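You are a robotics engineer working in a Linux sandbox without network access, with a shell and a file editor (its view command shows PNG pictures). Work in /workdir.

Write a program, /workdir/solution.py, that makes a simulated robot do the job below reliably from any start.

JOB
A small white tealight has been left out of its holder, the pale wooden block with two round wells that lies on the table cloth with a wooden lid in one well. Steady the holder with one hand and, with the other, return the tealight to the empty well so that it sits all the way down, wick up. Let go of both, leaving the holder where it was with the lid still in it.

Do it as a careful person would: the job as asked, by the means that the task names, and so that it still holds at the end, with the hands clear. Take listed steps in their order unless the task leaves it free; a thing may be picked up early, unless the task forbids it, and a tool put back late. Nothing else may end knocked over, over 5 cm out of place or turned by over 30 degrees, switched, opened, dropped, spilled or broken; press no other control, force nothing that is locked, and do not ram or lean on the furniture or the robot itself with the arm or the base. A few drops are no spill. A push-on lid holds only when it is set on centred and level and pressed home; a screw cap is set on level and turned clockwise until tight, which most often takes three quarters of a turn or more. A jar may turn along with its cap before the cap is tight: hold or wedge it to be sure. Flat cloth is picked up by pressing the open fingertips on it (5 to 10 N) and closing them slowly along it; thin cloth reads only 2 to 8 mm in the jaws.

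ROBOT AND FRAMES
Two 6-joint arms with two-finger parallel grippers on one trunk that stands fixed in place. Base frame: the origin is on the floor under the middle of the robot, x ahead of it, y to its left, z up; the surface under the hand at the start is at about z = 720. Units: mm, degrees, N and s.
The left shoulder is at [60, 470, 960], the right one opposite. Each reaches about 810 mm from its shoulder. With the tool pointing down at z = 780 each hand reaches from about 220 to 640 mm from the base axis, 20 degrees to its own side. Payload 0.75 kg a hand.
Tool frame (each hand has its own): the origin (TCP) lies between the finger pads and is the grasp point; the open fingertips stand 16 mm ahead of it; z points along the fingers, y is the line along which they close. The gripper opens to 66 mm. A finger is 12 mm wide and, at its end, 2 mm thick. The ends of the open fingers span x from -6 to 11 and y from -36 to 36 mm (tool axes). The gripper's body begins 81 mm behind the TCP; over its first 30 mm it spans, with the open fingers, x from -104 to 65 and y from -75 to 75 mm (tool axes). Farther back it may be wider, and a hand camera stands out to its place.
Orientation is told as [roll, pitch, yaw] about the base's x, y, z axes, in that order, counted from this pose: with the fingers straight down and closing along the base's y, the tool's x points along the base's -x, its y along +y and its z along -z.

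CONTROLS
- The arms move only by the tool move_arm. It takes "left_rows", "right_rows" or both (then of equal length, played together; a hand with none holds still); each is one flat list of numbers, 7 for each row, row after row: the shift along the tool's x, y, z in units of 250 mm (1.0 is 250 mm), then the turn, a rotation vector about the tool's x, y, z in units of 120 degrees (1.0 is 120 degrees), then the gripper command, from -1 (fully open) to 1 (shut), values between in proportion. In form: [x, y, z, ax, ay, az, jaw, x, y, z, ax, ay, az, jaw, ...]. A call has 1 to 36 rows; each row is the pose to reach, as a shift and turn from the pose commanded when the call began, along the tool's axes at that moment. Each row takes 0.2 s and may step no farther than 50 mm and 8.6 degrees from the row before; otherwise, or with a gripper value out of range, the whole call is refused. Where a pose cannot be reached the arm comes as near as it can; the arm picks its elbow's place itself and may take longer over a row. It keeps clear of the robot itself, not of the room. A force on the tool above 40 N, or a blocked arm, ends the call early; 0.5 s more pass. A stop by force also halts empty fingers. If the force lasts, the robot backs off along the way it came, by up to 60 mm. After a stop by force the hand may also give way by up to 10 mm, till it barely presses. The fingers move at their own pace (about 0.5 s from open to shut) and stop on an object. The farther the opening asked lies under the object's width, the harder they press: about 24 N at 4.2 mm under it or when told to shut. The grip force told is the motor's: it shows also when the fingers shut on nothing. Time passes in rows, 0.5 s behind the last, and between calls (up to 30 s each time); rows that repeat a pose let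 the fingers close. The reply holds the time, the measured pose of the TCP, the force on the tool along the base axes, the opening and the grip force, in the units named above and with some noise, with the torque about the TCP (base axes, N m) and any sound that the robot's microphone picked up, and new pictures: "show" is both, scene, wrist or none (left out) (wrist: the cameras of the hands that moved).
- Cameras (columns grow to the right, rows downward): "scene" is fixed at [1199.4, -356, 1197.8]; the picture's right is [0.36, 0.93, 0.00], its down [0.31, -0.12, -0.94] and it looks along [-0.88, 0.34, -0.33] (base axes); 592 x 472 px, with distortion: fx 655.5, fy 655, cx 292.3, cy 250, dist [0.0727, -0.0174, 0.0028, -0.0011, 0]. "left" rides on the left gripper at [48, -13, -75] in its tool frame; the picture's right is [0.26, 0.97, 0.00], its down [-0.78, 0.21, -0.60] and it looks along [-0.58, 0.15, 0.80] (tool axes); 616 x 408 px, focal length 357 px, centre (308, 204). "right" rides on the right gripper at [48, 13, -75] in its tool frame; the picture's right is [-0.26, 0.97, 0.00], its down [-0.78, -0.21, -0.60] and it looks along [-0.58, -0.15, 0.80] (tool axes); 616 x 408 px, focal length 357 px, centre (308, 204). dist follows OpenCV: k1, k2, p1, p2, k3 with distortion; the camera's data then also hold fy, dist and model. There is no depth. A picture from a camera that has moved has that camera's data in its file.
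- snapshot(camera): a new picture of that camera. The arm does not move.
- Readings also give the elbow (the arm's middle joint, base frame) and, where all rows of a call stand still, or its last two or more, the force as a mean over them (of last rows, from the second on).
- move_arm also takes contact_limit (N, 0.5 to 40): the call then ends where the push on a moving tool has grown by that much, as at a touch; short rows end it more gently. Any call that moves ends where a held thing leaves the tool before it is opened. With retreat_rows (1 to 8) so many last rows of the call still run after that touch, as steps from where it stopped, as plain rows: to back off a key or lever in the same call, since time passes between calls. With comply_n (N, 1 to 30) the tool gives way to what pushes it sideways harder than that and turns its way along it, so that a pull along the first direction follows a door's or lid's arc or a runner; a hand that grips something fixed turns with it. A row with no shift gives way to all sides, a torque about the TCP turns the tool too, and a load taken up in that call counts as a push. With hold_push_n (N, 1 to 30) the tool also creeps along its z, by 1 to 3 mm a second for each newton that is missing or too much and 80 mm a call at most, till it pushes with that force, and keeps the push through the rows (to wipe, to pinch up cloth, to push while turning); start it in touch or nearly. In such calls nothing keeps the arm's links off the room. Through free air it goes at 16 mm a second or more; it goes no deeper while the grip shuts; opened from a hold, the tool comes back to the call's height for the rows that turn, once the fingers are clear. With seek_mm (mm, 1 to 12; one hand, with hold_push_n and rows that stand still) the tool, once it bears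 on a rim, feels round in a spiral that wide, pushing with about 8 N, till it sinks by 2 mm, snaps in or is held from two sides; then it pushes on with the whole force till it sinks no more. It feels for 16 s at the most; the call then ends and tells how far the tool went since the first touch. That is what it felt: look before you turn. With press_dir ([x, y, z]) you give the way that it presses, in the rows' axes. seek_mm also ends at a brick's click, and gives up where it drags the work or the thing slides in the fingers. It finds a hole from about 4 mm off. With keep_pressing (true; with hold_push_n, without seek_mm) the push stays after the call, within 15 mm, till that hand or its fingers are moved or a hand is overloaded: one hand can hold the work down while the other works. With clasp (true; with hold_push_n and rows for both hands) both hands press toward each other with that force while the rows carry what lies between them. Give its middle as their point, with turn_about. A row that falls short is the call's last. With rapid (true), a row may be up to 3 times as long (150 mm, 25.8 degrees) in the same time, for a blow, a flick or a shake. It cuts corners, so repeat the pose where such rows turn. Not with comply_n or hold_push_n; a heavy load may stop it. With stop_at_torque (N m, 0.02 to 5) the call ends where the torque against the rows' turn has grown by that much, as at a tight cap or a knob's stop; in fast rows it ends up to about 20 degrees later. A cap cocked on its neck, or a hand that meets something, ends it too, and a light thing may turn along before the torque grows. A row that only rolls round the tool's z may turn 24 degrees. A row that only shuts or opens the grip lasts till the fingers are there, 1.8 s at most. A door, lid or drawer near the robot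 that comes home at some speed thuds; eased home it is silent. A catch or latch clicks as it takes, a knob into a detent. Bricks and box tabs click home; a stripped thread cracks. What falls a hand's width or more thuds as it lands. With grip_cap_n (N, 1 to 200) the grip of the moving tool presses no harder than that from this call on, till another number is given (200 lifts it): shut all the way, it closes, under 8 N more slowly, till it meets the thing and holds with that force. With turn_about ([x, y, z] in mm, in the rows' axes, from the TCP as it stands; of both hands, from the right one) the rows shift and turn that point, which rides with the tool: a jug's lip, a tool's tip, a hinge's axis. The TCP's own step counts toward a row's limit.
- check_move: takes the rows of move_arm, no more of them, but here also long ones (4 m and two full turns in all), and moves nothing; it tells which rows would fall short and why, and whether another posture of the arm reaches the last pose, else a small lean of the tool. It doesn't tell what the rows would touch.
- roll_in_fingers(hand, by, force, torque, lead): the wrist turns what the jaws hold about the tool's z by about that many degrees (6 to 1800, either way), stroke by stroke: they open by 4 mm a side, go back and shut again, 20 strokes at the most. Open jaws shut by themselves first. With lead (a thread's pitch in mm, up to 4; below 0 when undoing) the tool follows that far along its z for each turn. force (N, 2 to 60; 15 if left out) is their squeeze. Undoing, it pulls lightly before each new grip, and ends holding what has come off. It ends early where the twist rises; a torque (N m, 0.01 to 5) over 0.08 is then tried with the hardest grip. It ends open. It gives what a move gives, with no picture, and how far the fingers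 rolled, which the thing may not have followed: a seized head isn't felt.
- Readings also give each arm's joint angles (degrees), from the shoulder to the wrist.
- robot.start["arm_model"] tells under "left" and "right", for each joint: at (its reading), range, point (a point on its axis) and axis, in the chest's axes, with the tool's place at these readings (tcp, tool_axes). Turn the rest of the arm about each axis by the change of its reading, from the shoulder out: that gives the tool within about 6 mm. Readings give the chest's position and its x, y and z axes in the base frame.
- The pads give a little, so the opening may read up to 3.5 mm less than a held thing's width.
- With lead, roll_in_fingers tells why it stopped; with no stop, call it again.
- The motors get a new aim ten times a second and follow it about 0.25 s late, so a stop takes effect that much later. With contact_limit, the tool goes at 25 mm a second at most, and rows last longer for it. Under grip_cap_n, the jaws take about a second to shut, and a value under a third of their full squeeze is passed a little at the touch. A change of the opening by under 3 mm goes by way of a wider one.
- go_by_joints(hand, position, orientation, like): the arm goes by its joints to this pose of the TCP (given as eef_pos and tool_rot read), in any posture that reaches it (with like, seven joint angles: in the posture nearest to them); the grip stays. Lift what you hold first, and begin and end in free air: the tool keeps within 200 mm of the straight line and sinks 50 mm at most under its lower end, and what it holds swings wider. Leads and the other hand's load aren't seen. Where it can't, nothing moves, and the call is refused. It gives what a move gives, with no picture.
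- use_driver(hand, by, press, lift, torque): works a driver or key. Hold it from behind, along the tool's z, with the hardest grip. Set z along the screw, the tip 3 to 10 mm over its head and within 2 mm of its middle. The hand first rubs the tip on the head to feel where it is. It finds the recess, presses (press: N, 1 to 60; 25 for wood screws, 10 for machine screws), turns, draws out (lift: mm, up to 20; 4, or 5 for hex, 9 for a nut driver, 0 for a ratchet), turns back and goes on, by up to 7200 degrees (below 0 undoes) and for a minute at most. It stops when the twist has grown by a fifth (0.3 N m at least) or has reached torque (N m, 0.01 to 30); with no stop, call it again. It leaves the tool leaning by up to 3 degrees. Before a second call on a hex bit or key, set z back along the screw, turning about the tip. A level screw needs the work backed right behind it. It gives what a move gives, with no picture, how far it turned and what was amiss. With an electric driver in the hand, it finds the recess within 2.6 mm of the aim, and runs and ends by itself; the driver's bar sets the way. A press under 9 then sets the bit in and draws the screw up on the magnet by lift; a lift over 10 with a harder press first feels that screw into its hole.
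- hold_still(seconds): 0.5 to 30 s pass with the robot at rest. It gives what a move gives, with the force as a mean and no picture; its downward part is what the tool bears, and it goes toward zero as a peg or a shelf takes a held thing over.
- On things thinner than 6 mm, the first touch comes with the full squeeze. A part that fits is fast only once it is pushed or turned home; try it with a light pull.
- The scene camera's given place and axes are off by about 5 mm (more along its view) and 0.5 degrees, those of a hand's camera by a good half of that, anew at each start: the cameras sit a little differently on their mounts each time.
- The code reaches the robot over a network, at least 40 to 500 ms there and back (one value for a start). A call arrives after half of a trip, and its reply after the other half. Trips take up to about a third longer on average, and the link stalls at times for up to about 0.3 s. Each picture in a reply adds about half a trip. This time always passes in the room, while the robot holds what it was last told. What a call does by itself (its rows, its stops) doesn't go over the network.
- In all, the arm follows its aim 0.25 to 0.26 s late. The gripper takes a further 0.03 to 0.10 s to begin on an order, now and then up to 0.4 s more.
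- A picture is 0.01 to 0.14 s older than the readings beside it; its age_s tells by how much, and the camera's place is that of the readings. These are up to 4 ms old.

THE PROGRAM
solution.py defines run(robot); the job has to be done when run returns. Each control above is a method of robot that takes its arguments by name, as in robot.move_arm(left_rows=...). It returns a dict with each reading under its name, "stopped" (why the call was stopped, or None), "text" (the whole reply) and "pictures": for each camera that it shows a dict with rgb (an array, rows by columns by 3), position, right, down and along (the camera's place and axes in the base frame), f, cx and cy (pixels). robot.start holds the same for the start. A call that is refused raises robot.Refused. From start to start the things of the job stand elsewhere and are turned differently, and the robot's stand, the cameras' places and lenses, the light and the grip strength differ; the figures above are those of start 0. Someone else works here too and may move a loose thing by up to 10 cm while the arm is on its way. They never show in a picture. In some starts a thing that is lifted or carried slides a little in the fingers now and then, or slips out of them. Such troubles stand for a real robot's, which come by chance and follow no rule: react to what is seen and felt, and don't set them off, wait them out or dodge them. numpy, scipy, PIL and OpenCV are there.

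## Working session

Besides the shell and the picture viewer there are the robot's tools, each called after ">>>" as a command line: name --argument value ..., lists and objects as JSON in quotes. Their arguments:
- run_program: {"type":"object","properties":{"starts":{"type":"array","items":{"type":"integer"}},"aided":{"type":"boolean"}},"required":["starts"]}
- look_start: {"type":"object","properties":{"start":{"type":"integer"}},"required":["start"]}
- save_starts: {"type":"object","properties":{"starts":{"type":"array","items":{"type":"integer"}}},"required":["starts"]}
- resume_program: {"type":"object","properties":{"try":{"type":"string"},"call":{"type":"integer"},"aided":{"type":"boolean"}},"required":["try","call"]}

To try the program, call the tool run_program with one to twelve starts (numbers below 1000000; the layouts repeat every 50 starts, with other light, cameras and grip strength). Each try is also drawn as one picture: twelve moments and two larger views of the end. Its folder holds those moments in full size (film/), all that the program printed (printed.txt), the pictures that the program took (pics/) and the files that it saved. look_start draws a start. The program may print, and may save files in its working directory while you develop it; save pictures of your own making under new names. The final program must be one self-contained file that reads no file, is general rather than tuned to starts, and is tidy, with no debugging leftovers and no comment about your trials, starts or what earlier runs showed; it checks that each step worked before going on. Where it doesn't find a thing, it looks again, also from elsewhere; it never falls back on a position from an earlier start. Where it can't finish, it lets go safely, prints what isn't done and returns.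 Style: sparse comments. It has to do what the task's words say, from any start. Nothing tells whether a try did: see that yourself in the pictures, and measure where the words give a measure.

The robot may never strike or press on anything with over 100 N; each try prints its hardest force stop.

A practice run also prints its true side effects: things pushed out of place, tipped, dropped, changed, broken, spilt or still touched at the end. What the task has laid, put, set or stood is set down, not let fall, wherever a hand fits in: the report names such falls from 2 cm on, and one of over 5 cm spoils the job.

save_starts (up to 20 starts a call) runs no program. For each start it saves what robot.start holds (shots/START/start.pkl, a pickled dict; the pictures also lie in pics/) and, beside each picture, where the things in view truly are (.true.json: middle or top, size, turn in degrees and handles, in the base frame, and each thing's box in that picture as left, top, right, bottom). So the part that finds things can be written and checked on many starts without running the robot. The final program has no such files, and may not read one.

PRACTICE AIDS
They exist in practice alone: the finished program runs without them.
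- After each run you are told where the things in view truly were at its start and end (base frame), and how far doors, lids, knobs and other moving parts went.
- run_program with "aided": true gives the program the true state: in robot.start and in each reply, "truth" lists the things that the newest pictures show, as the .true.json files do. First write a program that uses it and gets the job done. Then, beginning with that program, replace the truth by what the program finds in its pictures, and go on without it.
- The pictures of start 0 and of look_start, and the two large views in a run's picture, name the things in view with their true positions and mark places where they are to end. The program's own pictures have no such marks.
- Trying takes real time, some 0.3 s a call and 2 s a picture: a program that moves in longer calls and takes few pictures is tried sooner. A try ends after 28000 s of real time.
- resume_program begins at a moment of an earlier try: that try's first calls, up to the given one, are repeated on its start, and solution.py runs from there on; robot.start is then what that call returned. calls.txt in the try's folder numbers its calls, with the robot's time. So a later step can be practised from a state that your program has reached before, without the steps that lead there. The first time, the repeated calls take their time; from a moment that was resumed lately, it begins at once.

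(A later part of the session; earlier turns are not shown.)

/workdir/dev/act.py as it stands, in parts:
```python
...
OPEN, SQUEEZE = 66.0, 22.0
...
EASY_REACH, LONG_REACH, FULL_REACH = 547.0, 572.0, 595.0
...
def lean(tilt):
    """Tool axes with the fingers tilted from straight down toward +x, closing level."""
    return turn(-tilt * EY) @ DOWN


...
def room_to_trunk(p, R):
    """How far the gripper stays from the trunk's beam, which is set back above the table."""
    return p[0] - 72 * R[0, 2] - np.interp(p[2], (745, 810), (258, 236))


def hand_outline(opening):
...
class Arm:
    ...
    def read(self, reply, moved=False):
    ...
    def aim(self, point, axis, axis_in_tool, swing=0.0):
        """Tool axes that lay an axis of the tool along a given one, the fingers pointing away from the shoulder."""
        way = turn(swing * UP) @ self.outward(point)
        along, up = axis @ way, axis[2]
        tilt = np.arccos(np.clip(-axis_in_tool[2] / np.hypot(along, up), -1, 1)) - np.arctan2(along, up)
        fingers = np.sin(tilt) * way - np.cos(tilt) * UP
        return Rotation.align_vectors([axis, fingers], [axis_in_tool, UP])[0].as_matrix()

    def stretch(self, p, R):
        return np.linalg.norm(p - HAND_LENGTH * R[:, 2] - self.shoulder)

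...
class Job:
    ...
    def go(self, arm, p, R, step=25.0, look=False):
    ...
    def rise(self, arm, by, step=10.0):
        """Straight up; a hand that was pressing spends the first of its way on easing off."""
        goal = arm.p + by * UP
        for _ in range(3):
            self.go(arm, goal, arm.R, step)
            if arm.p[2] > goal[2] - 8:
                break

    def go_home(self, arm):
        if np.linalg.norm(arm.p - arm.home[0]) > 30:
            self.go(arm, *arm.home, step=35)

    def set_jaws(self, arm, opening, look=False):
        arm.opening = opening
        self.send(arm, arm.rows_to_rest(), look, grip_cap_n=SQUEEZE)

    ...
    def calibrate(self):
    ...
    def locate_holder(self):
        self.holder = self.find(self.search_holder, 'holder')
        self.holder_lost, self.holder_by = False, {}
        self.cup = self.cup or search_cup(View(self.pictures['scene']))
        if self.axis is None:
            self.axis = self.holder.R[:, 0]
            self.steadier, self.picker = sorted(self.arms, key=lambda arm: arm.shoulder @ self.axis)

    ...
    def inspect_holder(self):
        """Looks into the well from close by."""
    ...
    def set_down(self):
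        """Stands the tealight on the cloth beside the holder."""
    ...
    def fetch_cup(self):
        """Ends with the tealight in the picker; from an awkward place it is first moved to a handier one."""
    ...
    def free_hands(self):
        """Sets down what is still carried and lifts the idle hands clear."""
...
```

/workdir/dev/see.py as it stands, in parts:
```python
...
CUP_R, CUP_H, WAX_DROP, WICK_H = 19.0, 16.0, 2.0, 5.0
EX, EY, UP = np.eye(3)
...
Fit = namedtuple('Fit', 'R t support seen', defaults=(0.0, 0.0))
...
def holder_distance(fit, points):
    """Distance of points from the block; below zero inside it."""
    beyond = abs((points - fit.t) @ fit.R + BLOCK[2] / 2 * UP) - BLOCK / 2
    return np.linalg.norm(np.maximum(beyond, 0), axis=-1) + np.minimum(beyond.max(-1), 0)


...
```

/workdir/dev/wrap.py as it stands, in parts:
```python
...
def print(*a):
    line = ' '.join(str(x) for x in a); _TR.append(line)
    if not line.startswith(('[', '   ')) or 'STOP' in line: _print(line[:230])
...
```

```bash
cd /workdir && sed -n 515,700p dev/act.py; echo ------; cat dev/wrap.py; echo ------; cat dev/x5.py; echo -----; cat dev/x3.py; cat dev/feet.sh dev/hand.sh; ls runs | tail -5
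```

```text
    def fetch_cup(self):
        """Ends with the tealight in the picker; from an awkward place it is first moved to a handier one."""
        for _ in range(3):
            self.cup = self.cup or self.find(search_cup, 'tealight')
            cup = self.sight_cup(self.picker)
            grip = self.plan_grip(cup)
            self.failed_grips.append(grip)
            self.make_way(cup, 8 if grip.direct else -np.inf)
            if grip.arm is self.steadier:
                self.go_home(self.picker)
                seen, cup = cup, self.sight_cup(grip.arm)
                if np.linalg.norm(cup.t - seen.t) > 40:
                    self.go_home(grip.arm)
                    continue
            self.pick_up(cup, grip)
            if grip.direct:
                return
            self.set_down()
        raise Setback('the tealight does not come within reach')

    def bring_over_well(self, offset, step=2.0):
        """Moves the tealight's foot to an offset from the well's mouth; returns where it then is, and its tilt."""
        arm = self.picker

        def well_frame(holder):
            side = unit(np.cross(holder.R[:, 2], arm.outward(holder.t)))
            return np.c_[np.cross(side, holder.R[:, 2]), side, holder.R[:, 2]]

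        holder = self.holder_by[arm]
        self.check_grip()
        self.go(arm, *self.carry_pose(well_of(holder) + well_frame(holder) @ offset, holder.R[:, 2]), step, look=True)
        view, cup = self.see_in_hand()
        holder = fit_model(view.without(cup_outline(cup)), holder_edges, holder.R, holder.t, stiffness(3, 0.5, 0.5),
                           slide=14)
        if holder.support < 0.55:
            raise Setback('the well cannot be made out past the tealight')
        self.holder_by[arm] = holder
        foot = (cup.t - CUP_H * cup.R[:, 2] - well_of(holder)) @ well_frame(holder)
        return foot, angle_between(cup.R[:, 2], holder.R[:, 2])

    def enter_well(self):
        """One glide into the well; true if the tealight then hangs upright inside it."""
        for offset in GLIDE[1:]:
            foot, _ = self.bring_over_well(offset)
        for _ in range(3):
            if -2 < foot[0] < 0.3 and abs(foot[1]) < 0.7:
                break
            foot, _ = self.bring_over_well(GLIDE[-1])
        depth = 2.0
        for _ in range(4):
            foot, tilt = self.bring_over_well((-0.3, 0, -depth), 1.5)
            if foot[2] < -4 or tilt > 4 or (foot[2] > -1 and np.hypot(*foot[:2]) > 1):
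                break
            depth = 6.0 if foot[2] < -1 else 2.5
        return foot[2] < -4 and tilt < 4

    def insert(self):
        arm = self.picker
        for _ in range(6):
            for _ in range(3):
                if self.bring_over_well(GLIDE[0], 15)[0][2] > GLIDE[1][2] + 2:
                    break
            if self.enter_well():
                self.carrier = None
                self.set_jaws(arm, 50)
                self.rise(arm, 25, 8)
                return
            self.rise(arm, 14, 4)
        raise Setback('the tealight does not go into the well')

    def level_cup(self, cup):
        """Rocks a cocked tealight level with the shut fingertips, so that it sinks into the well."""
        arm, holder = self.picker, self.holder_by[self.picker]
        up, R = holder.R[:, 2], arm.R
        hinge, tilt = unit(np.cross(up, cup.R[:, 2])), angle_between(up, cup.R[:, 2])
        spot = 13 * np.cross(up, hinge) + CUP_H / 2 * up
        path = [(tilt, 16), (tilt, 4), (tilt * 2 / 3, 0), (tilt / 3, 0), (0, 0), (0, -5), (0, -9)]
        self.set_jaws(arm, 0)
        for angle, clear in path:
            tip = well_of(holder) + 3 * up + turn(angle * hinge) @ (spot + clear * up)
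            self.go(arm, tip - R @ TIP, R, step=8 if clear > 10 else 2.5)
        self.rise(arm, 30, 8)

    # The whole job

    def put_back(self, view, holder):
        """One go at seating the tealight, from what this view of the holder shows."""
        if not is_bare(view, holder):
            cup = search_cup(view, holder.t[2])
            if cup and abs((cup.t - holder.t) @ holder.R[:, 2] - CUP_H) < 6:
                self.cup = cup
            elif cup := search_cocked(view, holder):
                return self.level_cup(cup)
        self.fetch_cup()
        if not self.steadying:
            self.go(self.picker, *self.carry_pose(holder.t + holder.R @ [110, 0, 16], holder.R[:, 2]), step=15)
            self.steady_holder()
        self.insert()

    def free_hands(self):
        """Sets down what is still carried and lifts the idle hands clear."""
        if self.carrier and self.carrier.width > 2 * CUP_R - 8:
            self.set_down()
        self.carrier = None
        for arm in self.arms:
            if arm.p[2] < TABLE_Z + 85 and not (arm is self.steadier and self.steadying):
                self.set_jaws(arm, max(arm.opening, 56))
                self.rise(arm, TABLE_Z + 100 - arm.p[2])

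    def work(self):
        """Returns None once the tealight is seen seated in the released holder, else what went wrong last."""
        problem = 'it does not stay down'
        for count in range(MOST_TRIES + 2):
            try:
                if count == 0:
                    self.calibrate()
                self.free_hands()
                if self.holder_lost:
                    self.locate_holder()
                if count == 0:
                    self.steady_holder()
                view, holder = self.inspect_holder()
                if not is_seated(view, holder):
                    if count < MOST_TRIES:
                        self.put_back(view, holder)
                elif self.steadying:
                    self.let_go_of_holder()
                else:
                    return None
            except Setback as setback:
                problem = str(setback)
                print('Looking again:', problem)
        return problem

    def withdraw(self):
        for step in (self.free_hands, self.let_go_of_holder, *(partial(self.go_home, arm) for arm in self.arms)):
            try:
                step()
            except Setback as setback:
                print('While letting go:', setback)


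def run(robot):
    job = Job(robot)
    problem = job.work()
    job.withdraw()
    print(f'Not done: the tealight is not seated ({problem}).' if problem else 'The tealight sits in its well.')
------


# ---- dev wrapper
import pickle as _pk, traceback as _tb, time as _time
np.set_printoptions(precision=1, suppress=True, linewidth=200)
_LOG = []; _TR = []; _print = print
def print(*a):
    line = ' '.join(str(x) for x in a); _TR.append(line)
    if not line.startswith(('[', '   ')) or 'STOP' in line: _print(line[:230])
class _Rec:
    def __init__(s, robot):
        s.r = robot; s.start = robot.start; s.Refused = robot.Refused; s.n = 0
    def __getattr__(s, name):
        def call(**kw):
            r = getattr(s.r, name)(**kw); s.n += 1
            slim = dict(r); slim['pictures'] = {k: {a: b for a, b in p.items() if a != 'rgb'} for k, p in r['pictures'].items()}
            _LOG.append((name, kw, slim))
            if r.get('stopped'): print('   STOP', s.n, r['stopped'])
            t = r.get('truth')
            if t:
                o = [(x['name'][:3], x['centre'], x['tilt']) for x in t if x['name'] in ('tealight', 'wooden holder block')]
                if o != getattr(s, 'o', None): print('      truth', s.n, o)
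                s.o = o
            return r
        return call
def _spy(cls, name, fmt):
    f = getattr(cls, name)
    def g(self, *a, **k):
        r = f(self, *a, **k); print(f'[{self.robot.n}] {name}', fmt(self, r, *a, **k)); return r
    setattr(cls, name, g)
def _f(x): return None if x is None else f'{x.t} ax {x.R[:2, 2] * 57.3} {x.support:.2f}/{x.seen:.2f}'
_spy(Job, 'go', lambda s, r, arm, p, R, *a, **k: f'{arm.name} {p} miss {arm.p - p} {turn_of(arm.R @ R.T)} q5 {arm.q[4]:.0f}')
_spy(Job, 'set_jaws', lambda s, r, arm, w, **k: f'{arm.name} {w} -> {arm.width}')
_spy(Job, 'see_in_hand', lambda s, r: f'{_f(s.in_hand)} sup {r[1].support:.2f} w {s.carrier.width}')
_spy(Job, 'bring_over_well', lambda s, r, *a, **k: f'{a} FOOT {r[0]} tilt {r[1]:.1f} H {_f(s.holder_by[s.picker])}')
_spy(Job, 'inspect_holder', lambda s, r: _f(r[1]))
_spy(Job, 'search_holder', lambda s, r, v: _f(r))
_spy(Job, 'sight_cup', lambda s, r, *a: _f(r))
_spy(Job, 'close_in', lambda s, r, *a: _f(r))
_spy(Job, 'find', lambda s, r, *a: f'{a[1]} {_f(r)}')
_spy(Job, 'enter_well', lambda s, r: r)
_spy(Job, 'plan_grip', lambda s, r, *a: (round(float(r.cost), 1), r.arm.name, bool(r.direct), r[3:]))
_spy(Job, 'level_cup', lambda s, r, c: _f(c))
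_seated = is_seated
def is_seated(view, holder):
    up = holder.R[:, 2]; seat = well_of(holder) - (WELL_DEPTH - CUP_H) * up
    fit = fit_model(view, sunk_cup_edges, holder.R, seat, stiffness((1, 1, 6), 2, 20), reaches=(10, 7, 5, 3, 2, 2))
    r = _seated(view, holder); print('   seated', r, (fit.t - seat) @ holder.R, f'{fit.support:.2f}', np.array(wick_contrast(view, fit)) * 100); return r
_run = run
def run(robot):
    rec = _Rec(robot)
    try: _run(rec)
    except Exception: _tb.print_exc(); print(_tb.format_exc())
    finally:
        st = dict(robot.start); st['pictures'] = {k: {a: b for a, b in p.items() if a != 'rgb'} for k, p in st['pictures'].items()}
        _pk.dump((st, _LOG), open('log.pkl', 'wb')); open('trace.txt', 'w').write('\n'.join(_TR) + '\n')
------

_LAY=[(337,59),(373,40),(508,2),(398,103),(435,163),(389,155),(499,2),(453,96),(357,25),(461,29),(459,26),(325,106),(535,46),(567,49),(525,100),(494,85),(346,-13),(536,82),(495,132),(339,164)]
def _layout(start):
    st=start['truth']; c=[x for x in st if x['name']=='tealight'][0]['centre']
    return int(np.argmin([np.hypot(c[0]-a,c[1]-b) for a,b in _LAY]))
_SPOTS=[('a',240,100),('a',255,200),('a',250,10),('h',-50,0),('h',50,10),('h',0,74),('h',55,-60),('h',-55,-60),('a',640,70),('a',600,-20),('h',-45,62),('h',45,62)]
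_run0=_run
def _run(robot):
    job=Job(robot); job.calibrate(); job.locate_holder(); view,holder=job.inspect_holder()
    for _ in range(3):
        try: job.free_hands(); job.fetch_cup(); break
        except Setback as e: print('prep',e)
    kind,x,y=_SPOTS[_layout(robot.start)%12]; arm=job.picker
    spot=np.array([x,y,job.table_z+CUP_H])
    if kind=='h': spot[:2]+=holder.t[:2]
    cup=Fit(holder.R,spot); plan=job.plan_grip(arm,cup,False); print('SPOT',spot,plan)
    tilt,swing=np.degrees(np.arctan2(-job.in_hand.R[0,2],-job.in_hand.R[2,2])),plan[1]
    if plan[0]>tilt+8: tilt=plan[0]-4
    R=arm.aim(spot,holder.R[:,2],lean(tilt)[2],swing); p=spot-R@job.in_hand.t
    for h,s in ((52,20),(10,8),(0,3)): job.go(arm,p+h*UP,R,s)
    job.carrier=None; job.set_jaws(arm,48); job.rise(arm,80); arm.opening=OPEN; job.go_home(arm)
    r=robot.hold_still(seconds=1); start=dict(robot.start); start.update({k:v for k,v in r.items() if k!='pictures'})
    start['pictures']={c:robot.snapshot(camera=c)['pictures'][c] for c in ('left','right','scene')}
    print('SECOND at',robot.n)
    first=robot.start; robot.start=start
    try: _run0(robot)
    finally: robot.start=first
-----

_LAY=[(337,59),(373,40),(508,2),(398,103),(435,163),(389,155),(499,2),(453,96),(357,25),(461,29),(459,26),(325,106),(535,46),(567,49),(525,100),(494,85),(346,-13),(536,82),(495,132),(339,164)]
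def _layout(start):
    st=start['truth']; c=[x for x in st if x['name']=='tealight'][0]['centre']
    return int(np.argmin([np.hypot(c[0]-a,c[1]-b) for a,b in _LAY]))
_DROPS=[(-8,4,16),(-5,2.2,10),(-2.6,.8,5.5),(0,-3.5,3),(3,0,3),(0,3.5,3),(-14,2,18),(6,0,14),(-25,0,18),(14,0,12),(-1.8,0,2),(0,-16,12)]
_insert=Job.insert
def _drop(job):
    Job.insert=_insert
    d=_DROPS[_layout(job.robot.start)%12]; arm=job.picker
    job.bring_over_well((d[0]-3,d[1]+1,d[2]+8),15); f=job.bring_over_well(d)[0]; print('DROP',d,f)
    job.set_jaws(arm,52,look=True); job.carrier=None
    raise Setback('dropped')
Job.insert=_drop
for d in "$@"; do echo $d; grep -E "FOOT|enter_well|Looking|STOP" $d/trace.txt | sed -E 's/\] bring_over_well .*FOOT//; s/ H .*//; s/tilt/t/' | cut -c1-70 | tr '\n' ' ' | tr -s ' ' | sed 's/enter_well \(True\|False\)/\1\n/g'; echo; done
for d in "$@"; do echo -n "${d#runs/}: "; grep see_in_hand $d/trace.txt | python3 -c "
import sys,re,numpy as np
last=None
for l in sys.stdin:
    m=re.match(r'\[(\d+)\] see_in_hand \[(.*?)\] ax \[(.*?)\].*sup (\S+) w (\S+)',l); v=np.array((m[2]+' '+m[3]).split(),float)
    if last is None or abs(v-last)[:3].max()>1.3 or abs(v-last)[3:].max()>2 or float(m[4])<.75: print(m[1],v,m[4],m[5],end=' | ')
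    last=v
print()"; done
017_start157
017_start158
017_start159
017_start160
017_start161
```

```bash
cd /workdir && cat > dev/x5.py <<'EOF'

_LAY=[(337,59),(373,40),(508,2),(398,103),(435,163),(389,155),(499,2),(453,96),(357,25),(461,29),(459,26),(325,106),(535,46),(567,49),(525,100),(494,85),(346,-13),(536,82),(495,132),(339,164)]
def _layout(start):
    st=start['truth']; c=[x for x in st if x['name']=='tealight'][0]['centre']
    return int(np.argmin([np.hypot(c[0]-a,c[1]-b) for a,b in _LAY]))
_SPOTS=[(52,10),(-50,-20),(62,30),(-90,100),(50,10),(0,74),(55,-25),(-55,-60),(49,0),(75,-20),(-45,62),(45,62)]
_run0=_run
def _run(robot):
    job=Job(robot); job.calibrate(); job.locate_holder(); view,holder=job.inspect_holder()
    for _ in range(3):
        try: job.free_hands(); job.fetch_cup(); break
        except Setback as e: print('prep',e)
    x,y=_SPOTS[_layout(robot.start)%12]; arm=job.picker
    spot=np.array([x,y,job.table_z+CUP_H]); spot[:2]+=holder.t[:2]
    tilt=np.degrees(np.arctan2(-job.in_hand.R[0,2],-job.in_hand.R[2,2]))
    cup=Fit(holder.R,spot); best=None
    for swing in range(-90,91,10):
        for t in (tilt,tilt+6,tilt-6):
            R=arm.aim(spot,holder.R[:,2],lean(t)[2],swing); p=spot-R@job.in_hand.t
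            if arm.stretch(p,R)>FULL_REACH-10 or room_to_trunk(p,R)<0: continue
            f,b=(holder_distance(holder,part@R.T+p).min() for part in hand_outline(46))
            c=max(6-f,0)*2+max(5-b,0)*2+abs(swing)/60+abs(t-tilt)/6
            if best is None or c<best[0]: best=(c,swing,t,f,b,p,R)
    print('SPOT',spot,best and best[:5])
    if best is None: job.set_down()
    else:
        p,R=best[5:]
        for h,s in ((52,20),(10,8),(0,3)): job.go(arm,p+h*UP,R,s)
        job.carrier=None; job.set_jaws(arm,46); job.rise(arm,80)
    arm.opening=OPEN; job.go_home(arm)
    r=robot.hold_still(seconds=1); start=dict(robot.start); start.update({k:v for k,v in r.items() if k!='pictures'})
    start['pictures']={c:robot.snapshot(camera=c)['pictures'][c] for c in ('left','right','scene')}
    print('SECOND at',robot.n)
    first=robot.start; robot.start=start
    try: _run0(robot)
    finally: robot.start=first
EOF
cat dev/see.py dev/act.py dev/wrap.py dev/x5.py > solution.py && python3 -c "import ast;ast.parse(open('solution.py').read())"
```

```text
(no output)
```

>>> run_program --starts '[200,201,202,203,204,205,206,207,208,209,210,211]' --aided true

```text
start 200: the program ran to its end; ended at 243 s after 86 calls; force stops 0; side effects: none; picture: runs/018_start200/film.png
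truly, at the start (base frame, mm): wooden holder block middle [420.0, -50.0, 736.0], turned -90.0 degrees; tealight middle [337.0, 59.0, 728.0], turned -14.0 degrees; block top [420.0, -29.0, 735.0], turned -90.0 degrees; round wooden lid middle [420.0, -72.0, 740.0], turned -90.0 degrees; felt waxing block middle [600.0, 180.0, 735.0], turned -98.0 degrees; beeswax block middle [650.0, -230.0, 732.0], turned -78.0 degrees; sanding block middle [670.0, -100.0, 735.0], turned -15.0 degrees; foil wrapping sheet middle [410.0, -450.0, 721.0], its own corners [[338.0, -355.0, 721.0], [324.0, -534.0, 720.0], [484.0, -545.0, 720.0], [495.0, -367.0, 721.0]], 100% lying open
truly, at the end (base frame, mm): wooden holder block middle [424.0, -49.0, 736.0], turned -88.0 degrees; tealight middle [423.0, -28.0, 743.0], turned 80.0 degrees; block top [424.0, -27.0, 735.0], turned -88.0 degrees; round wooden lid middle [426.0, -70.0, 740.0], turned -88.0 degrees; beeswax block middle [650.0, -230.0, 732.0], turned -78.0 degrees; sanding block middle [670.0, -100.0, 735.0], turned -15.0 degrees; foil wrapping sheet middle [410.0, -450.0, 721.0], its own corners [[338.0, -355.0, 721.0], [324.0, -534.0, 720.0], [484.0, -545.0, 720.0], [495.0, -367.0, 721.0]], 100% lying open
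SPOT [476.5 -41.8 739.5] (np.float64(13.223691614672596), 30, np.float64(30.576427925404857), np.float64(-0.361845807336298), np.float64(18.497069734003126))
SECOND at 22
The tealight sits in its well.

start 201: the program ran to its end; ended at 160 s after 70 calls; force stops 0; side effects: none; picture: runs/018_start201/film.png
truly, at the start (base frame, mm): wooden holder block middle [420.0, -100.0, 736.0], turned -90.0 degrees; tealight middle [373.0, 40.0, 728.0], turned -68.0 degrees; block top [420.0, -79.0, 735.0], turned -90.0 degrees; round wooden lid middle [420.0, -122.0, 740.0], turned -90.0 degrees; felt waxing block middle [600.0, 130.0, 735.0], turned -98.0 degrees; sanding block middle [670.0, -150.0, 735.0], turned -15.0 degrees
truly, at the end (base frame, mm): wooden holder block middle [422.0, -99.0, 736.0], turned -89.0 degrees; tealight middle [421.0, -77.0, 743.0], turned -52.0 degrees; block top [421.0, -77.0, 735.0], turned -89.0 degrees; round wooden lid middle [422.0, -121.0, 740.0], turned -88.0 degrees; sanding block middle [670.0, -150.0, 735.0], turned -15.0 degrees
SPOT [ 374.3 -120.   736.6] (np.float64(0.3333333333333333), 20, np.float64(31.866011471894737), np.float64(6.421461628167511), np.float64(78.29644206758147))
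SECOND at 22
The tealight sits in its well.

start 202: the program ran to its end; ended at 213 s after 91 calls; force stops 0; side effects: none; picture: runs/018_start202/film.png
truly, at the start (base frame, mm): wooden holder block middle [420.0, -50.0, 736.0], turned -90.0 degrees; tealight middle [508.0, 2.0, 728.0], turned -151.0 degrees; block top [420.0, -29.0, 735.0], turned -90.0 degrees; round wooden lid middle [420.0, -72.0, 740.0], turned -90.0 degrees; felt waxing block middle [600.0, 180.0, 735.0], turned -98.0 degrees; beeswax block middle [650.0, -230.0, 732.0], turned -78.0 degrees; sanding block middle [670.0, -100.0, 735.0], turned -15.0 degrees; foil wrapping sheet middle [410.0, -450.0, 721.0], its own corners [[338.0, -355.0, 721.0], [324.0, -534.0, 720.0], [484.0, -545.0, 720.0], [495.0, -367.0, 721.0]], 100% lying open
truly, at the end (base frame, mm): wooden holder block middle [418.0, -50.0, 736.0], turned -91.0 degrees; tealight middle [419.0, -29.0, 743.0], turned -166.0 degrees; block top [418.0, -28.0, 735.0], turned -91.0 degrees; round wooden lid middle [417.0, -72.0, 740.0], turned -92.0 degrees; felt waxing block middle [600.0, 180.0, 735.0], turned -98.0 degrees; beeswax block middle [650.0, -230.0, 732.0], turned -78.0 degrees; sanding block middle [670.0, -100.0, 735.0], turned -15.0 degrees; foil wrapping sheet middle [410.0, -450.0, 721.0], its own corners [[338.0, -355.0, 721.0], [324.0, -534.0, 720.0], [484.0, -545.0, 720.0], [495.0, -367.0, 721.0]], 100% lying open
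SPOT [484.4 -22.7 740.1] (np.float64(0.6666666666666666), -40, np.float64(30.76414341243594), np.float64(6.60393744872908), np.float64(74.43866587175802))
SECOND at 22
Looking again: the tealight is no longer where it was
The tealight sits in its well.

start 203: the program ran to its end; ended at 151 s after 72 calls; force stops 0; side effects: none; picture: runs/018_start203/film.png
truly, at the start (base frame, mm): wooden holder block middle [470.0, -50.0, 736.0], turned -90.0 degrees; tealight middle [398.0, 103.0, 728.0], turned 3.0 degrees; block top [470.0, -29.0, 735.0], turned -90.0 degrees; round wooden lid middle [470.0, -72.0, 740.0], turned -90.0 degrees; felt waxing block middle [650.0, 180.0, 735.0], turned -98.0 degrees
truly, at the end (base frame, mm): wooden holder block middle [470.0, -49.0, 736.0], turned -90.0 degrees; tealight middle [469.0, -27.0, 743.0], turned 7.0 degrees; block top [470.0, -28.0, 735.0], turned -90.0 degrees; round wooden lid middle [470.0, -70.0, 740.0], turned -90.0 degrees
prep the tealight is no longer where it was
SPOT [379.6  44.6 738. ] (np.float64(0.0), 0, np.float64(30.710162471486377), np.float64(77.46698862398578), np.float64(174.04284227344547))
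SECOND at 28
The tealight sits in its well.

start 204: the program ran to its end; ended at 223 s after 84 calls; force stops 0; side effects: none; picture: runs/018_start204/film.png
truly, at the start (base frame, mm): wooden holder block middle [420.0, -50.0, 736.0], turned -90.0 degrees; tealight middle [435.0, 163.0, 728.0], turned -22.0 degrees; block top [420.0, -29.0, 735.0], turned -90.0 degrees; round wooden lid middle [420.0, -72.0, 740.0], turned -90.0 degrees; felt waxing block middle [600.0, 180.0, 735.0], turned -98.0 degrees; beeswax block middle [650.0, -230.0, 732.0], turned -78.0 degrees; foil wrapping sheet middle [410.0, -450.0, 721.0], its own corners [[338.0, -355.0, 721.0], [324.0, -534.0, 720.0], [484.0, -545.0, 720.0], [495.0, -367.0, 721.0]], 100% lying open; sanding block middle [670.0, -100.0, 735.0], turned -15.0 degrees
truly, at the end (base frame, mm): wooden holder block middle [419.0, -50.0, 736.0], turned -92.0 degrees; tealight middle [419.0, -28.0, 743.0], turned 63.0 degrees; block top [419.0, -29.0, 735.0], turned -92.0 degrees; round wooden lid middle [417.0, -72.0, 740.0], turned -92.0 degrees; beeswax block middle [650.0, -230.0, 732.0], turned -78.0 degrees; foil wrapping sheet middle [410.0, -450.0, 721.0], its own corners [[338.0, -355.0, 721.0], [324.0, -534.0, 720.0], [484.0, -545.0, 720.0], [495.0, -367.0, 721.0]], 100% lying open; sanding block middle [670.0, -100.0, 735.0], turned -15.0 degrees
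SPOT [470.6 -40.1 736. ] (np.float64(13.28295450665789), 40, np.float64(29.96785127716741), np.float64(-0.3081439199956115), np.float64(24.80349598806314))
SECOND at 22
The tealight sits in its well.

start 205: the program ran to its end; ended at 145 s after 65 calls; force stops 0; side effects: none; picture: runs/018_start205/film.png
truly, at the start (base frame, mm): wooden holder block middle [420.0, 0.0, 736.0], turned -90.0 degrees; tealight middle [389.0, 155.0, 728.0], turned 31.0 degrees; block top [420.0, 21.0, 735.0], turned -90.0 degrees; round wooden lid middle [420.0, -22.0, 740.0], turned -90.0 degrees; felt waxing block middle [600.0, 230.0, 735.0], turned -98.0 degrees; sanding block middle [670.0, -50.0, 735.0], turned -15.0 degrees; beeswax block middle [650.0, -180.0, 732.0], turned -78.0 degrees; foil wrapping sheet middle [410.0, -400.0, 721.0], its own corners [[338.0, -305.0, 721.0], [324.0, -484.0, 720.0], [484.0, -495.0, 720.0], [495.0, -317.0, 721.0]], 100% lying open
truly, at the end (base frame, mm): wooden holder block middle [420.0, 0.0, 736.0], turned -90.0 degrees; tealight middle [421.0, 22.0, 743.0], turned 17.0 degrees; block top [420.0, 22.0, 735.0], turned -90.0 degrees; round wooden lid middle [421.0, -21.0, 740.0], turned -89.0 degrees; felt waxing block middle [600.0, 230.0, 735.0], turned -98.0 degrees; sanding block middle [670.0, -50.0, 735.0], turned -15.0 degrees; beeswax block middle [650.0, -180.0, 732.0], turned -78.0 degrees; foil wrapping sheet middle [410.0, -400.0, 721.0], its own corners [[338.0, -305.0, 721.0], [324.0, -484.0, 720.0], [484.0, -495.0, 720.0], [495.0, -317.0, 721.0]], 100% lying open
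prep the tealight is no longer where it was
SPOT [419.9  74.8 735.1] (np.float64(0.16666666666666666), -10, np.float64(30.161551984939774), np.float64(8.416977234290584), np.float64(104.05341462531122))
SECOND at 29
The tealight sits in its well.

start 206: the program ran to its end; ended at 199 s after 80 calls; force stops 0; side effects: none; picture: runs/018_start206/film.png
truly, at the start (base frame, mm): wooden holder block middle [420.0, -50.0, 736.0], turned -90.0 degrees; tealight middle [499.0, 2.0, 728.0], turned -60.0 degrees; block top [420.0, -29.0, 735.0], turned -90.0 degrees; round wooden lid middle [420.0, -72.0, 740.0], turned -90.0 degrees; beeswax block middle [650.0, -230.0, 732.0], turned -78.0 degrees; sanding block middle [670.0, -100.0, 735.0], turned -15.0 degrees; foil wrapping sheet middle [410.0, -450.0, 721.0], its own corners [[338.0, -355.0, 721.0], [324.0, -534.0, 720.0], [484.0, -545.0, 720.0], [495.0, -367.0, 721.0]], 100% lying open; felt waxing block middle [600.0, 180.0, 735.0], turned -98.0 degrees
truly, at the end (base frame, mm): wooden holder block middle [420.0, -52.0, 736.0], turned -93.0 degrees; tealight middle [421.0, -31.0, 743.0], turned 23.0 degrees; block top [421.0, -30.0, 735.0], turned -93.0 degrees; round wooden lid middle [418.0, -73.0, 740.0], turned -93.0 degrees; beeswax block middle [650.0, -230.0, 732.0], turned -78.0 degrees; foil wrapping sheet middle [410.0, -450.0, 721.0], its own corners [[338.0, -355.0, 721.0], [324.0, -534.0, 720.0], [484.0, -545.0, 720.0], [495.0, -367.0, 721.0]], 100% lying open; sanding block middle [670.0, -100.0, 735.0], turned -15.0 degrees; felt waxing block middle [600.0, 180.0, 735.0], turned -98.0 degrees
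SPOT [478.9 -77.8 741.6] (np.float64(20.661417371178242), 10, np.float64(30.32900511132966), np.float64(-4.247375352255787), np.float64(14.000150289231634))
SECOND at 22
The tealight sits in its well.

start 207: the program ran to its end; ended at 188 s after 78 calls; force stops 0; side effects: none; picture: runs/018_start207/film.png
truly, at the start (base frame, mm): wooden holder block middle [420.0, -100.0, 736.0], turned -90.0 degrees; tealight middle [453.0, 96.0, 728.0], turned -22.0 degrees; block top [420.0, -79.0, 735.0], turned -90.0 degrees; round wooden lid middle [420.0, -122.0, 740.0], turned -90.0 degrees; beeswax block middle [650.0, -280.0, 732.0], turned -78.0 degrees; sanding block middle [670.0, -150.0, 735.0], turned -15.0 degrees; felt waxing block middle [600.0, 130.0, 735.0], turned -98.0 degrees; foil wrapping sheet middle [410.0, -500.0, 721.0], its own corners [[338.0, -405.0, 721.0], [324.0, -584.0, 720.0], [484.0, -595.0, 720.0], [495.0, -417.0, 721.0]], 100% lying open
truly, at the end (base frame, mm): wooden holder block middle [419.0, -100.0, 736.0], turned -90.0 degrees; tealight middle [419.0, -78.0, 743.0], turned -25.0 degrees; block top [419.0, -78.0, 735.0], turned -90.0 degrees; round wooden lid middle [420.0, -121.0, 740.0], turned -90.0 degrees; beeswax block middle [650.0, -280.0, 732.0], turned -78.0 degrees; sanding block middle [670.0, -150.0, 735.0], turned -15.0 degrees; foil wrapping sheet middle [410.0, -500.0, 721.0], its own corners [[338.0, -405.0, 721.0], [324.0, -584.0, 720.0], [484.0, -595.0, 720.0], [495.0, -417.0, 721.0]], 100% lying open; felt waxing block middle [600.0, 130.0, 735.0], turned -98.0 degrees
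SPOT [ 368.7 -159.8  737. ] (np.float64(1.1666666666666667), 10, np.float64(38.093218847282195), np.float64(8.71711164727541), np.float64(47.29056708091012))
SECOND at 22
Looking again: the tealight is no longer where it was
Looking again: the tealight is not where it was seen
The tealight sits in its well.

start 208: the program ran to its end; ended at 223 s after 87 calls; force stops 0; side effects: none; picture: runs/018_start208/film.png
truly, at the start (base frame, mm): wooden holder block middle [420.0, -100.0, 736.0], turned -90.0 degrees; tealight middle [357.0, 25.0, 728.0], turned 154.0 degrees; block top [420.0, -79.0, 735.0], turned -90.0 degrees; round wooden lid middle [420.0, -122.0, 740.0], turned -90.0 degrees; beeswax block middle [650.0, -280.0, 732.0], turned -78.0 degrees; sanding block middle [670.0, -150.0, 735.0], turned -15.0 degrees; felt waxing block middle [600.0, 130.0, 735.0], turned -98.0 degrees; foil wrapping sheet middle [410.0, -500.0, 721.0], its own corners [[338.0, -405.0, 721.0], [324.0, -584.0, 720.0], [484.0, -595.0, 720.0], [495.0, -417.0, 721.0]], 100% lying open
truly, at the end (base frame, mm): wooden holder block middle [419.0, -101.0, 736.0], turned -88.0 degrees; tealight middle [418.0, -80.0, 743.0], turned -116.0 degrees; block top [418.0, -80.0, 735.0], turned -88.0 degrees; round wooden lid middle [421.0, -123.0, 740.0], turned -90.0 degrees; beeswax block middle [650.0, -280.0, 732.0], turned -78.0 degrees; sanding block middle [670.0, -150.0, 735.0], turned -15.0 degrees; foil wrapping sheet middle [410.0, -500.0, 721.0], its own corners [[338.0, -405.0, 721.0], [324.0, -584.0, 720.0], [484.0, -595.0, 720.0], [495.0, -417.0, 721.0]], 100% lying open
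SPOT [477.  -94.5 736.1] (np.float64(32.285460273256284), 10, np.float64(37.97404179230291), np.float64(-9.559396803294808), np.float64(13.082301335678203))
SECOND at 23
The tealight sits in its well.

start 209: the program ran to its end; ended at 190 s after 86 calls; force stops 0; side effects: none; picture: runs/018_start209/film.png
truly, at the start (base frame, mm): wooden holder block middle [420.0, -50.0, 736.0], turned -90.0 degrees; tealight middle [461.0, 29.0, 728.0], turned -179.0 degrees; block top [420.0, -29.0, 735.0], turned -90.0 degrees; round wooden lid middle [420.0, -72.0, 740.0], turned -90.0 degrees; beeswax block middle [650.0, -230.0, 732.0], turned -78.0 degrees; sanding block middle [670.0, -100.0, 735.0], turned -15.0 degrees; foil wrapping sheet middle [410.0, -450.0, 721.0], its own corners [[338.0, -355.0, 721.0], [324.0, -534.0, 720.0], [484.0, -545.0, 720.0], [495.0, -367.0, 721.0]], 100% lying open; felt waxing block middle [600.0, 180.0, 735.0], turned -98.0 degrees
truly, at the end (base frame, mm): wooden holder block middle [420.0, -50.0, 736.0], turned -90.0 degrees; tealight middle [420.0, -28.0, 743.0], turned 171.0 degrees; block top [420.0, -28.0, 735.0], turned -90.0 degrees; round wooden lid middle [420.0, -71.0, 740.0], turned -90.0 degrees; beeswax block middle [650.0, -230.0, 732.0], turned -78.0 degrees; sanding block middle [670.0, -100.0, 735.0], turned -15.0 degrees; foil wrapping sheet middle [410.0, -450.0, 721.0], its own corners [[338.0, -355.0, 721.0], [324.0, -534.0, 720.0], [484.0, -545.0, 720.0], [495.0, -367.0, 721.0]], 100% lying open; felt waxing block middle [600.0, 180.0, 735.0], turned -98.0 degrees
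SPOT [492.2 -77.4 738.2] (np.float64(5.04889653704493), -20, np.float64(36.46182719097695), np.float64(4.142218398144202), np.float64(15.314663609777803))
SECOND at 22
The tealight sits in its well.

start 210: the program ran to its end; ended at 130 s after 59 calls; force stops 0; side effects: none; picture: runs/018_start210/film.png
truly, at the start (base frame, mm): wooden holder block middle [420.0, -100.0, 736.0], turned -90.0 degrees; tealight middle [459.0, 26.0, 728.0], turned 91.0 degrees; block top [420.0, -79.0, 735.0], turned -90.0 degrees; round wooden lid middle [420.0, -122.0, 740.0], turned -90.0 degrees; beeswax block middle [650.0, -280.0, 732.0], turned -78.0 degrees; sanding block middle [670.0, -150.0, 735.0], turned -15.0 degrees; foil wrapping sheet middle [410.0, -500.0, 721.0], its own corners [[338.0, -405.0, 721.0], [324.0, -584.0, 720.0], [484.0, -595.0, 720.0], [495.0, -417.0, 721.0]], 100% lying open
truly, at the end (base frame, mm): wooden holder block middle [420.0, -99.0, 736.0], turned -90.0 degrees; tealight middle [420.0, -78.0, 743.0], turned 81.0 degrees; block top [420.0, -77.0, 735.0], turned -90.0 degrees; round wooden lid middle [420.0, -120.0, 740.0], turned -90.0 degrees; beeswax block middle [650.0, -280.0, 732.0], turned -78.0 degrees; sanding block middle [670.0, -150.0, 735.0], turned -15.0 degrees; foil wrapping sheet middle [410.0, -500.0, 721.0], its own corners [[338.0, -405.0, 721.0], [324.0, -584.0, 720.0], [484.0, -595.0, 720.0], [495.0, -417.0, 721.0]], 100% lying open
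SPOT [378.7 -38.5 736.5] (np.float64(0.0), 0, np.float64(32.331802715902946), np.float64(26.312553551755812), np.float64(119.20714157371542))
SECOND at 23
The tealight sits in its well.

start 211: the program ran to its end; ended at 149 s after 61 calls; force stops 0; side effects: none; picture: runs/018_start211/film.png
truly, at the start (base frame, mm): wooden holder block middle [420.0, -100.0, 736.0], turned -90.0 degrees; tealight middle [325.0, 106.0, 728.0], turned -156.0 degrees; block top [420.0, -79.0, 735.0], turned -90.0 degrees; round wooden lid middle [420.0, -122.0, 740.0], turned -90.0 degrees; felt waxing block middle [600.0, 130.0, 735.0], turned -98.0 degrees; sanding block middle [670.0, -150.0, 735.0], turned -15.0 degrees; beeswax block middle [650.0, -280.0, 732.0], turned -78.0 degrees
truly, at the end (base frame, mm): wooden holder block middle [423.0, -99.0, 736.0], turned -89.0 degrees; tealight middle [423.0, -77.0, 743.0], turned -164.0 degrees; block top [423.0, -78.0, 735.0], turned -89.0 degrees; round wooden lid middle [424.0, -121.0, 740.0], turned -89.0 degrees; felt waxing block middle [600.0, 130.0, 735.0], turned -98.0 degrees; sanding block middle [670.0, -150.0, 735.0], turned -15.0 degrees; beeswax block middle [650.0, -280.0, 732.0], turned -78.0 degrees
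SPOT [470.  -33.2 735.4] (np.float64(0.6666666666666666), -40, np.float64(32.31828466704072), np.float64(9.964466606632278), np.float64(107.24318251939643))
SECOND at 22
The tealight sits in its well.
```

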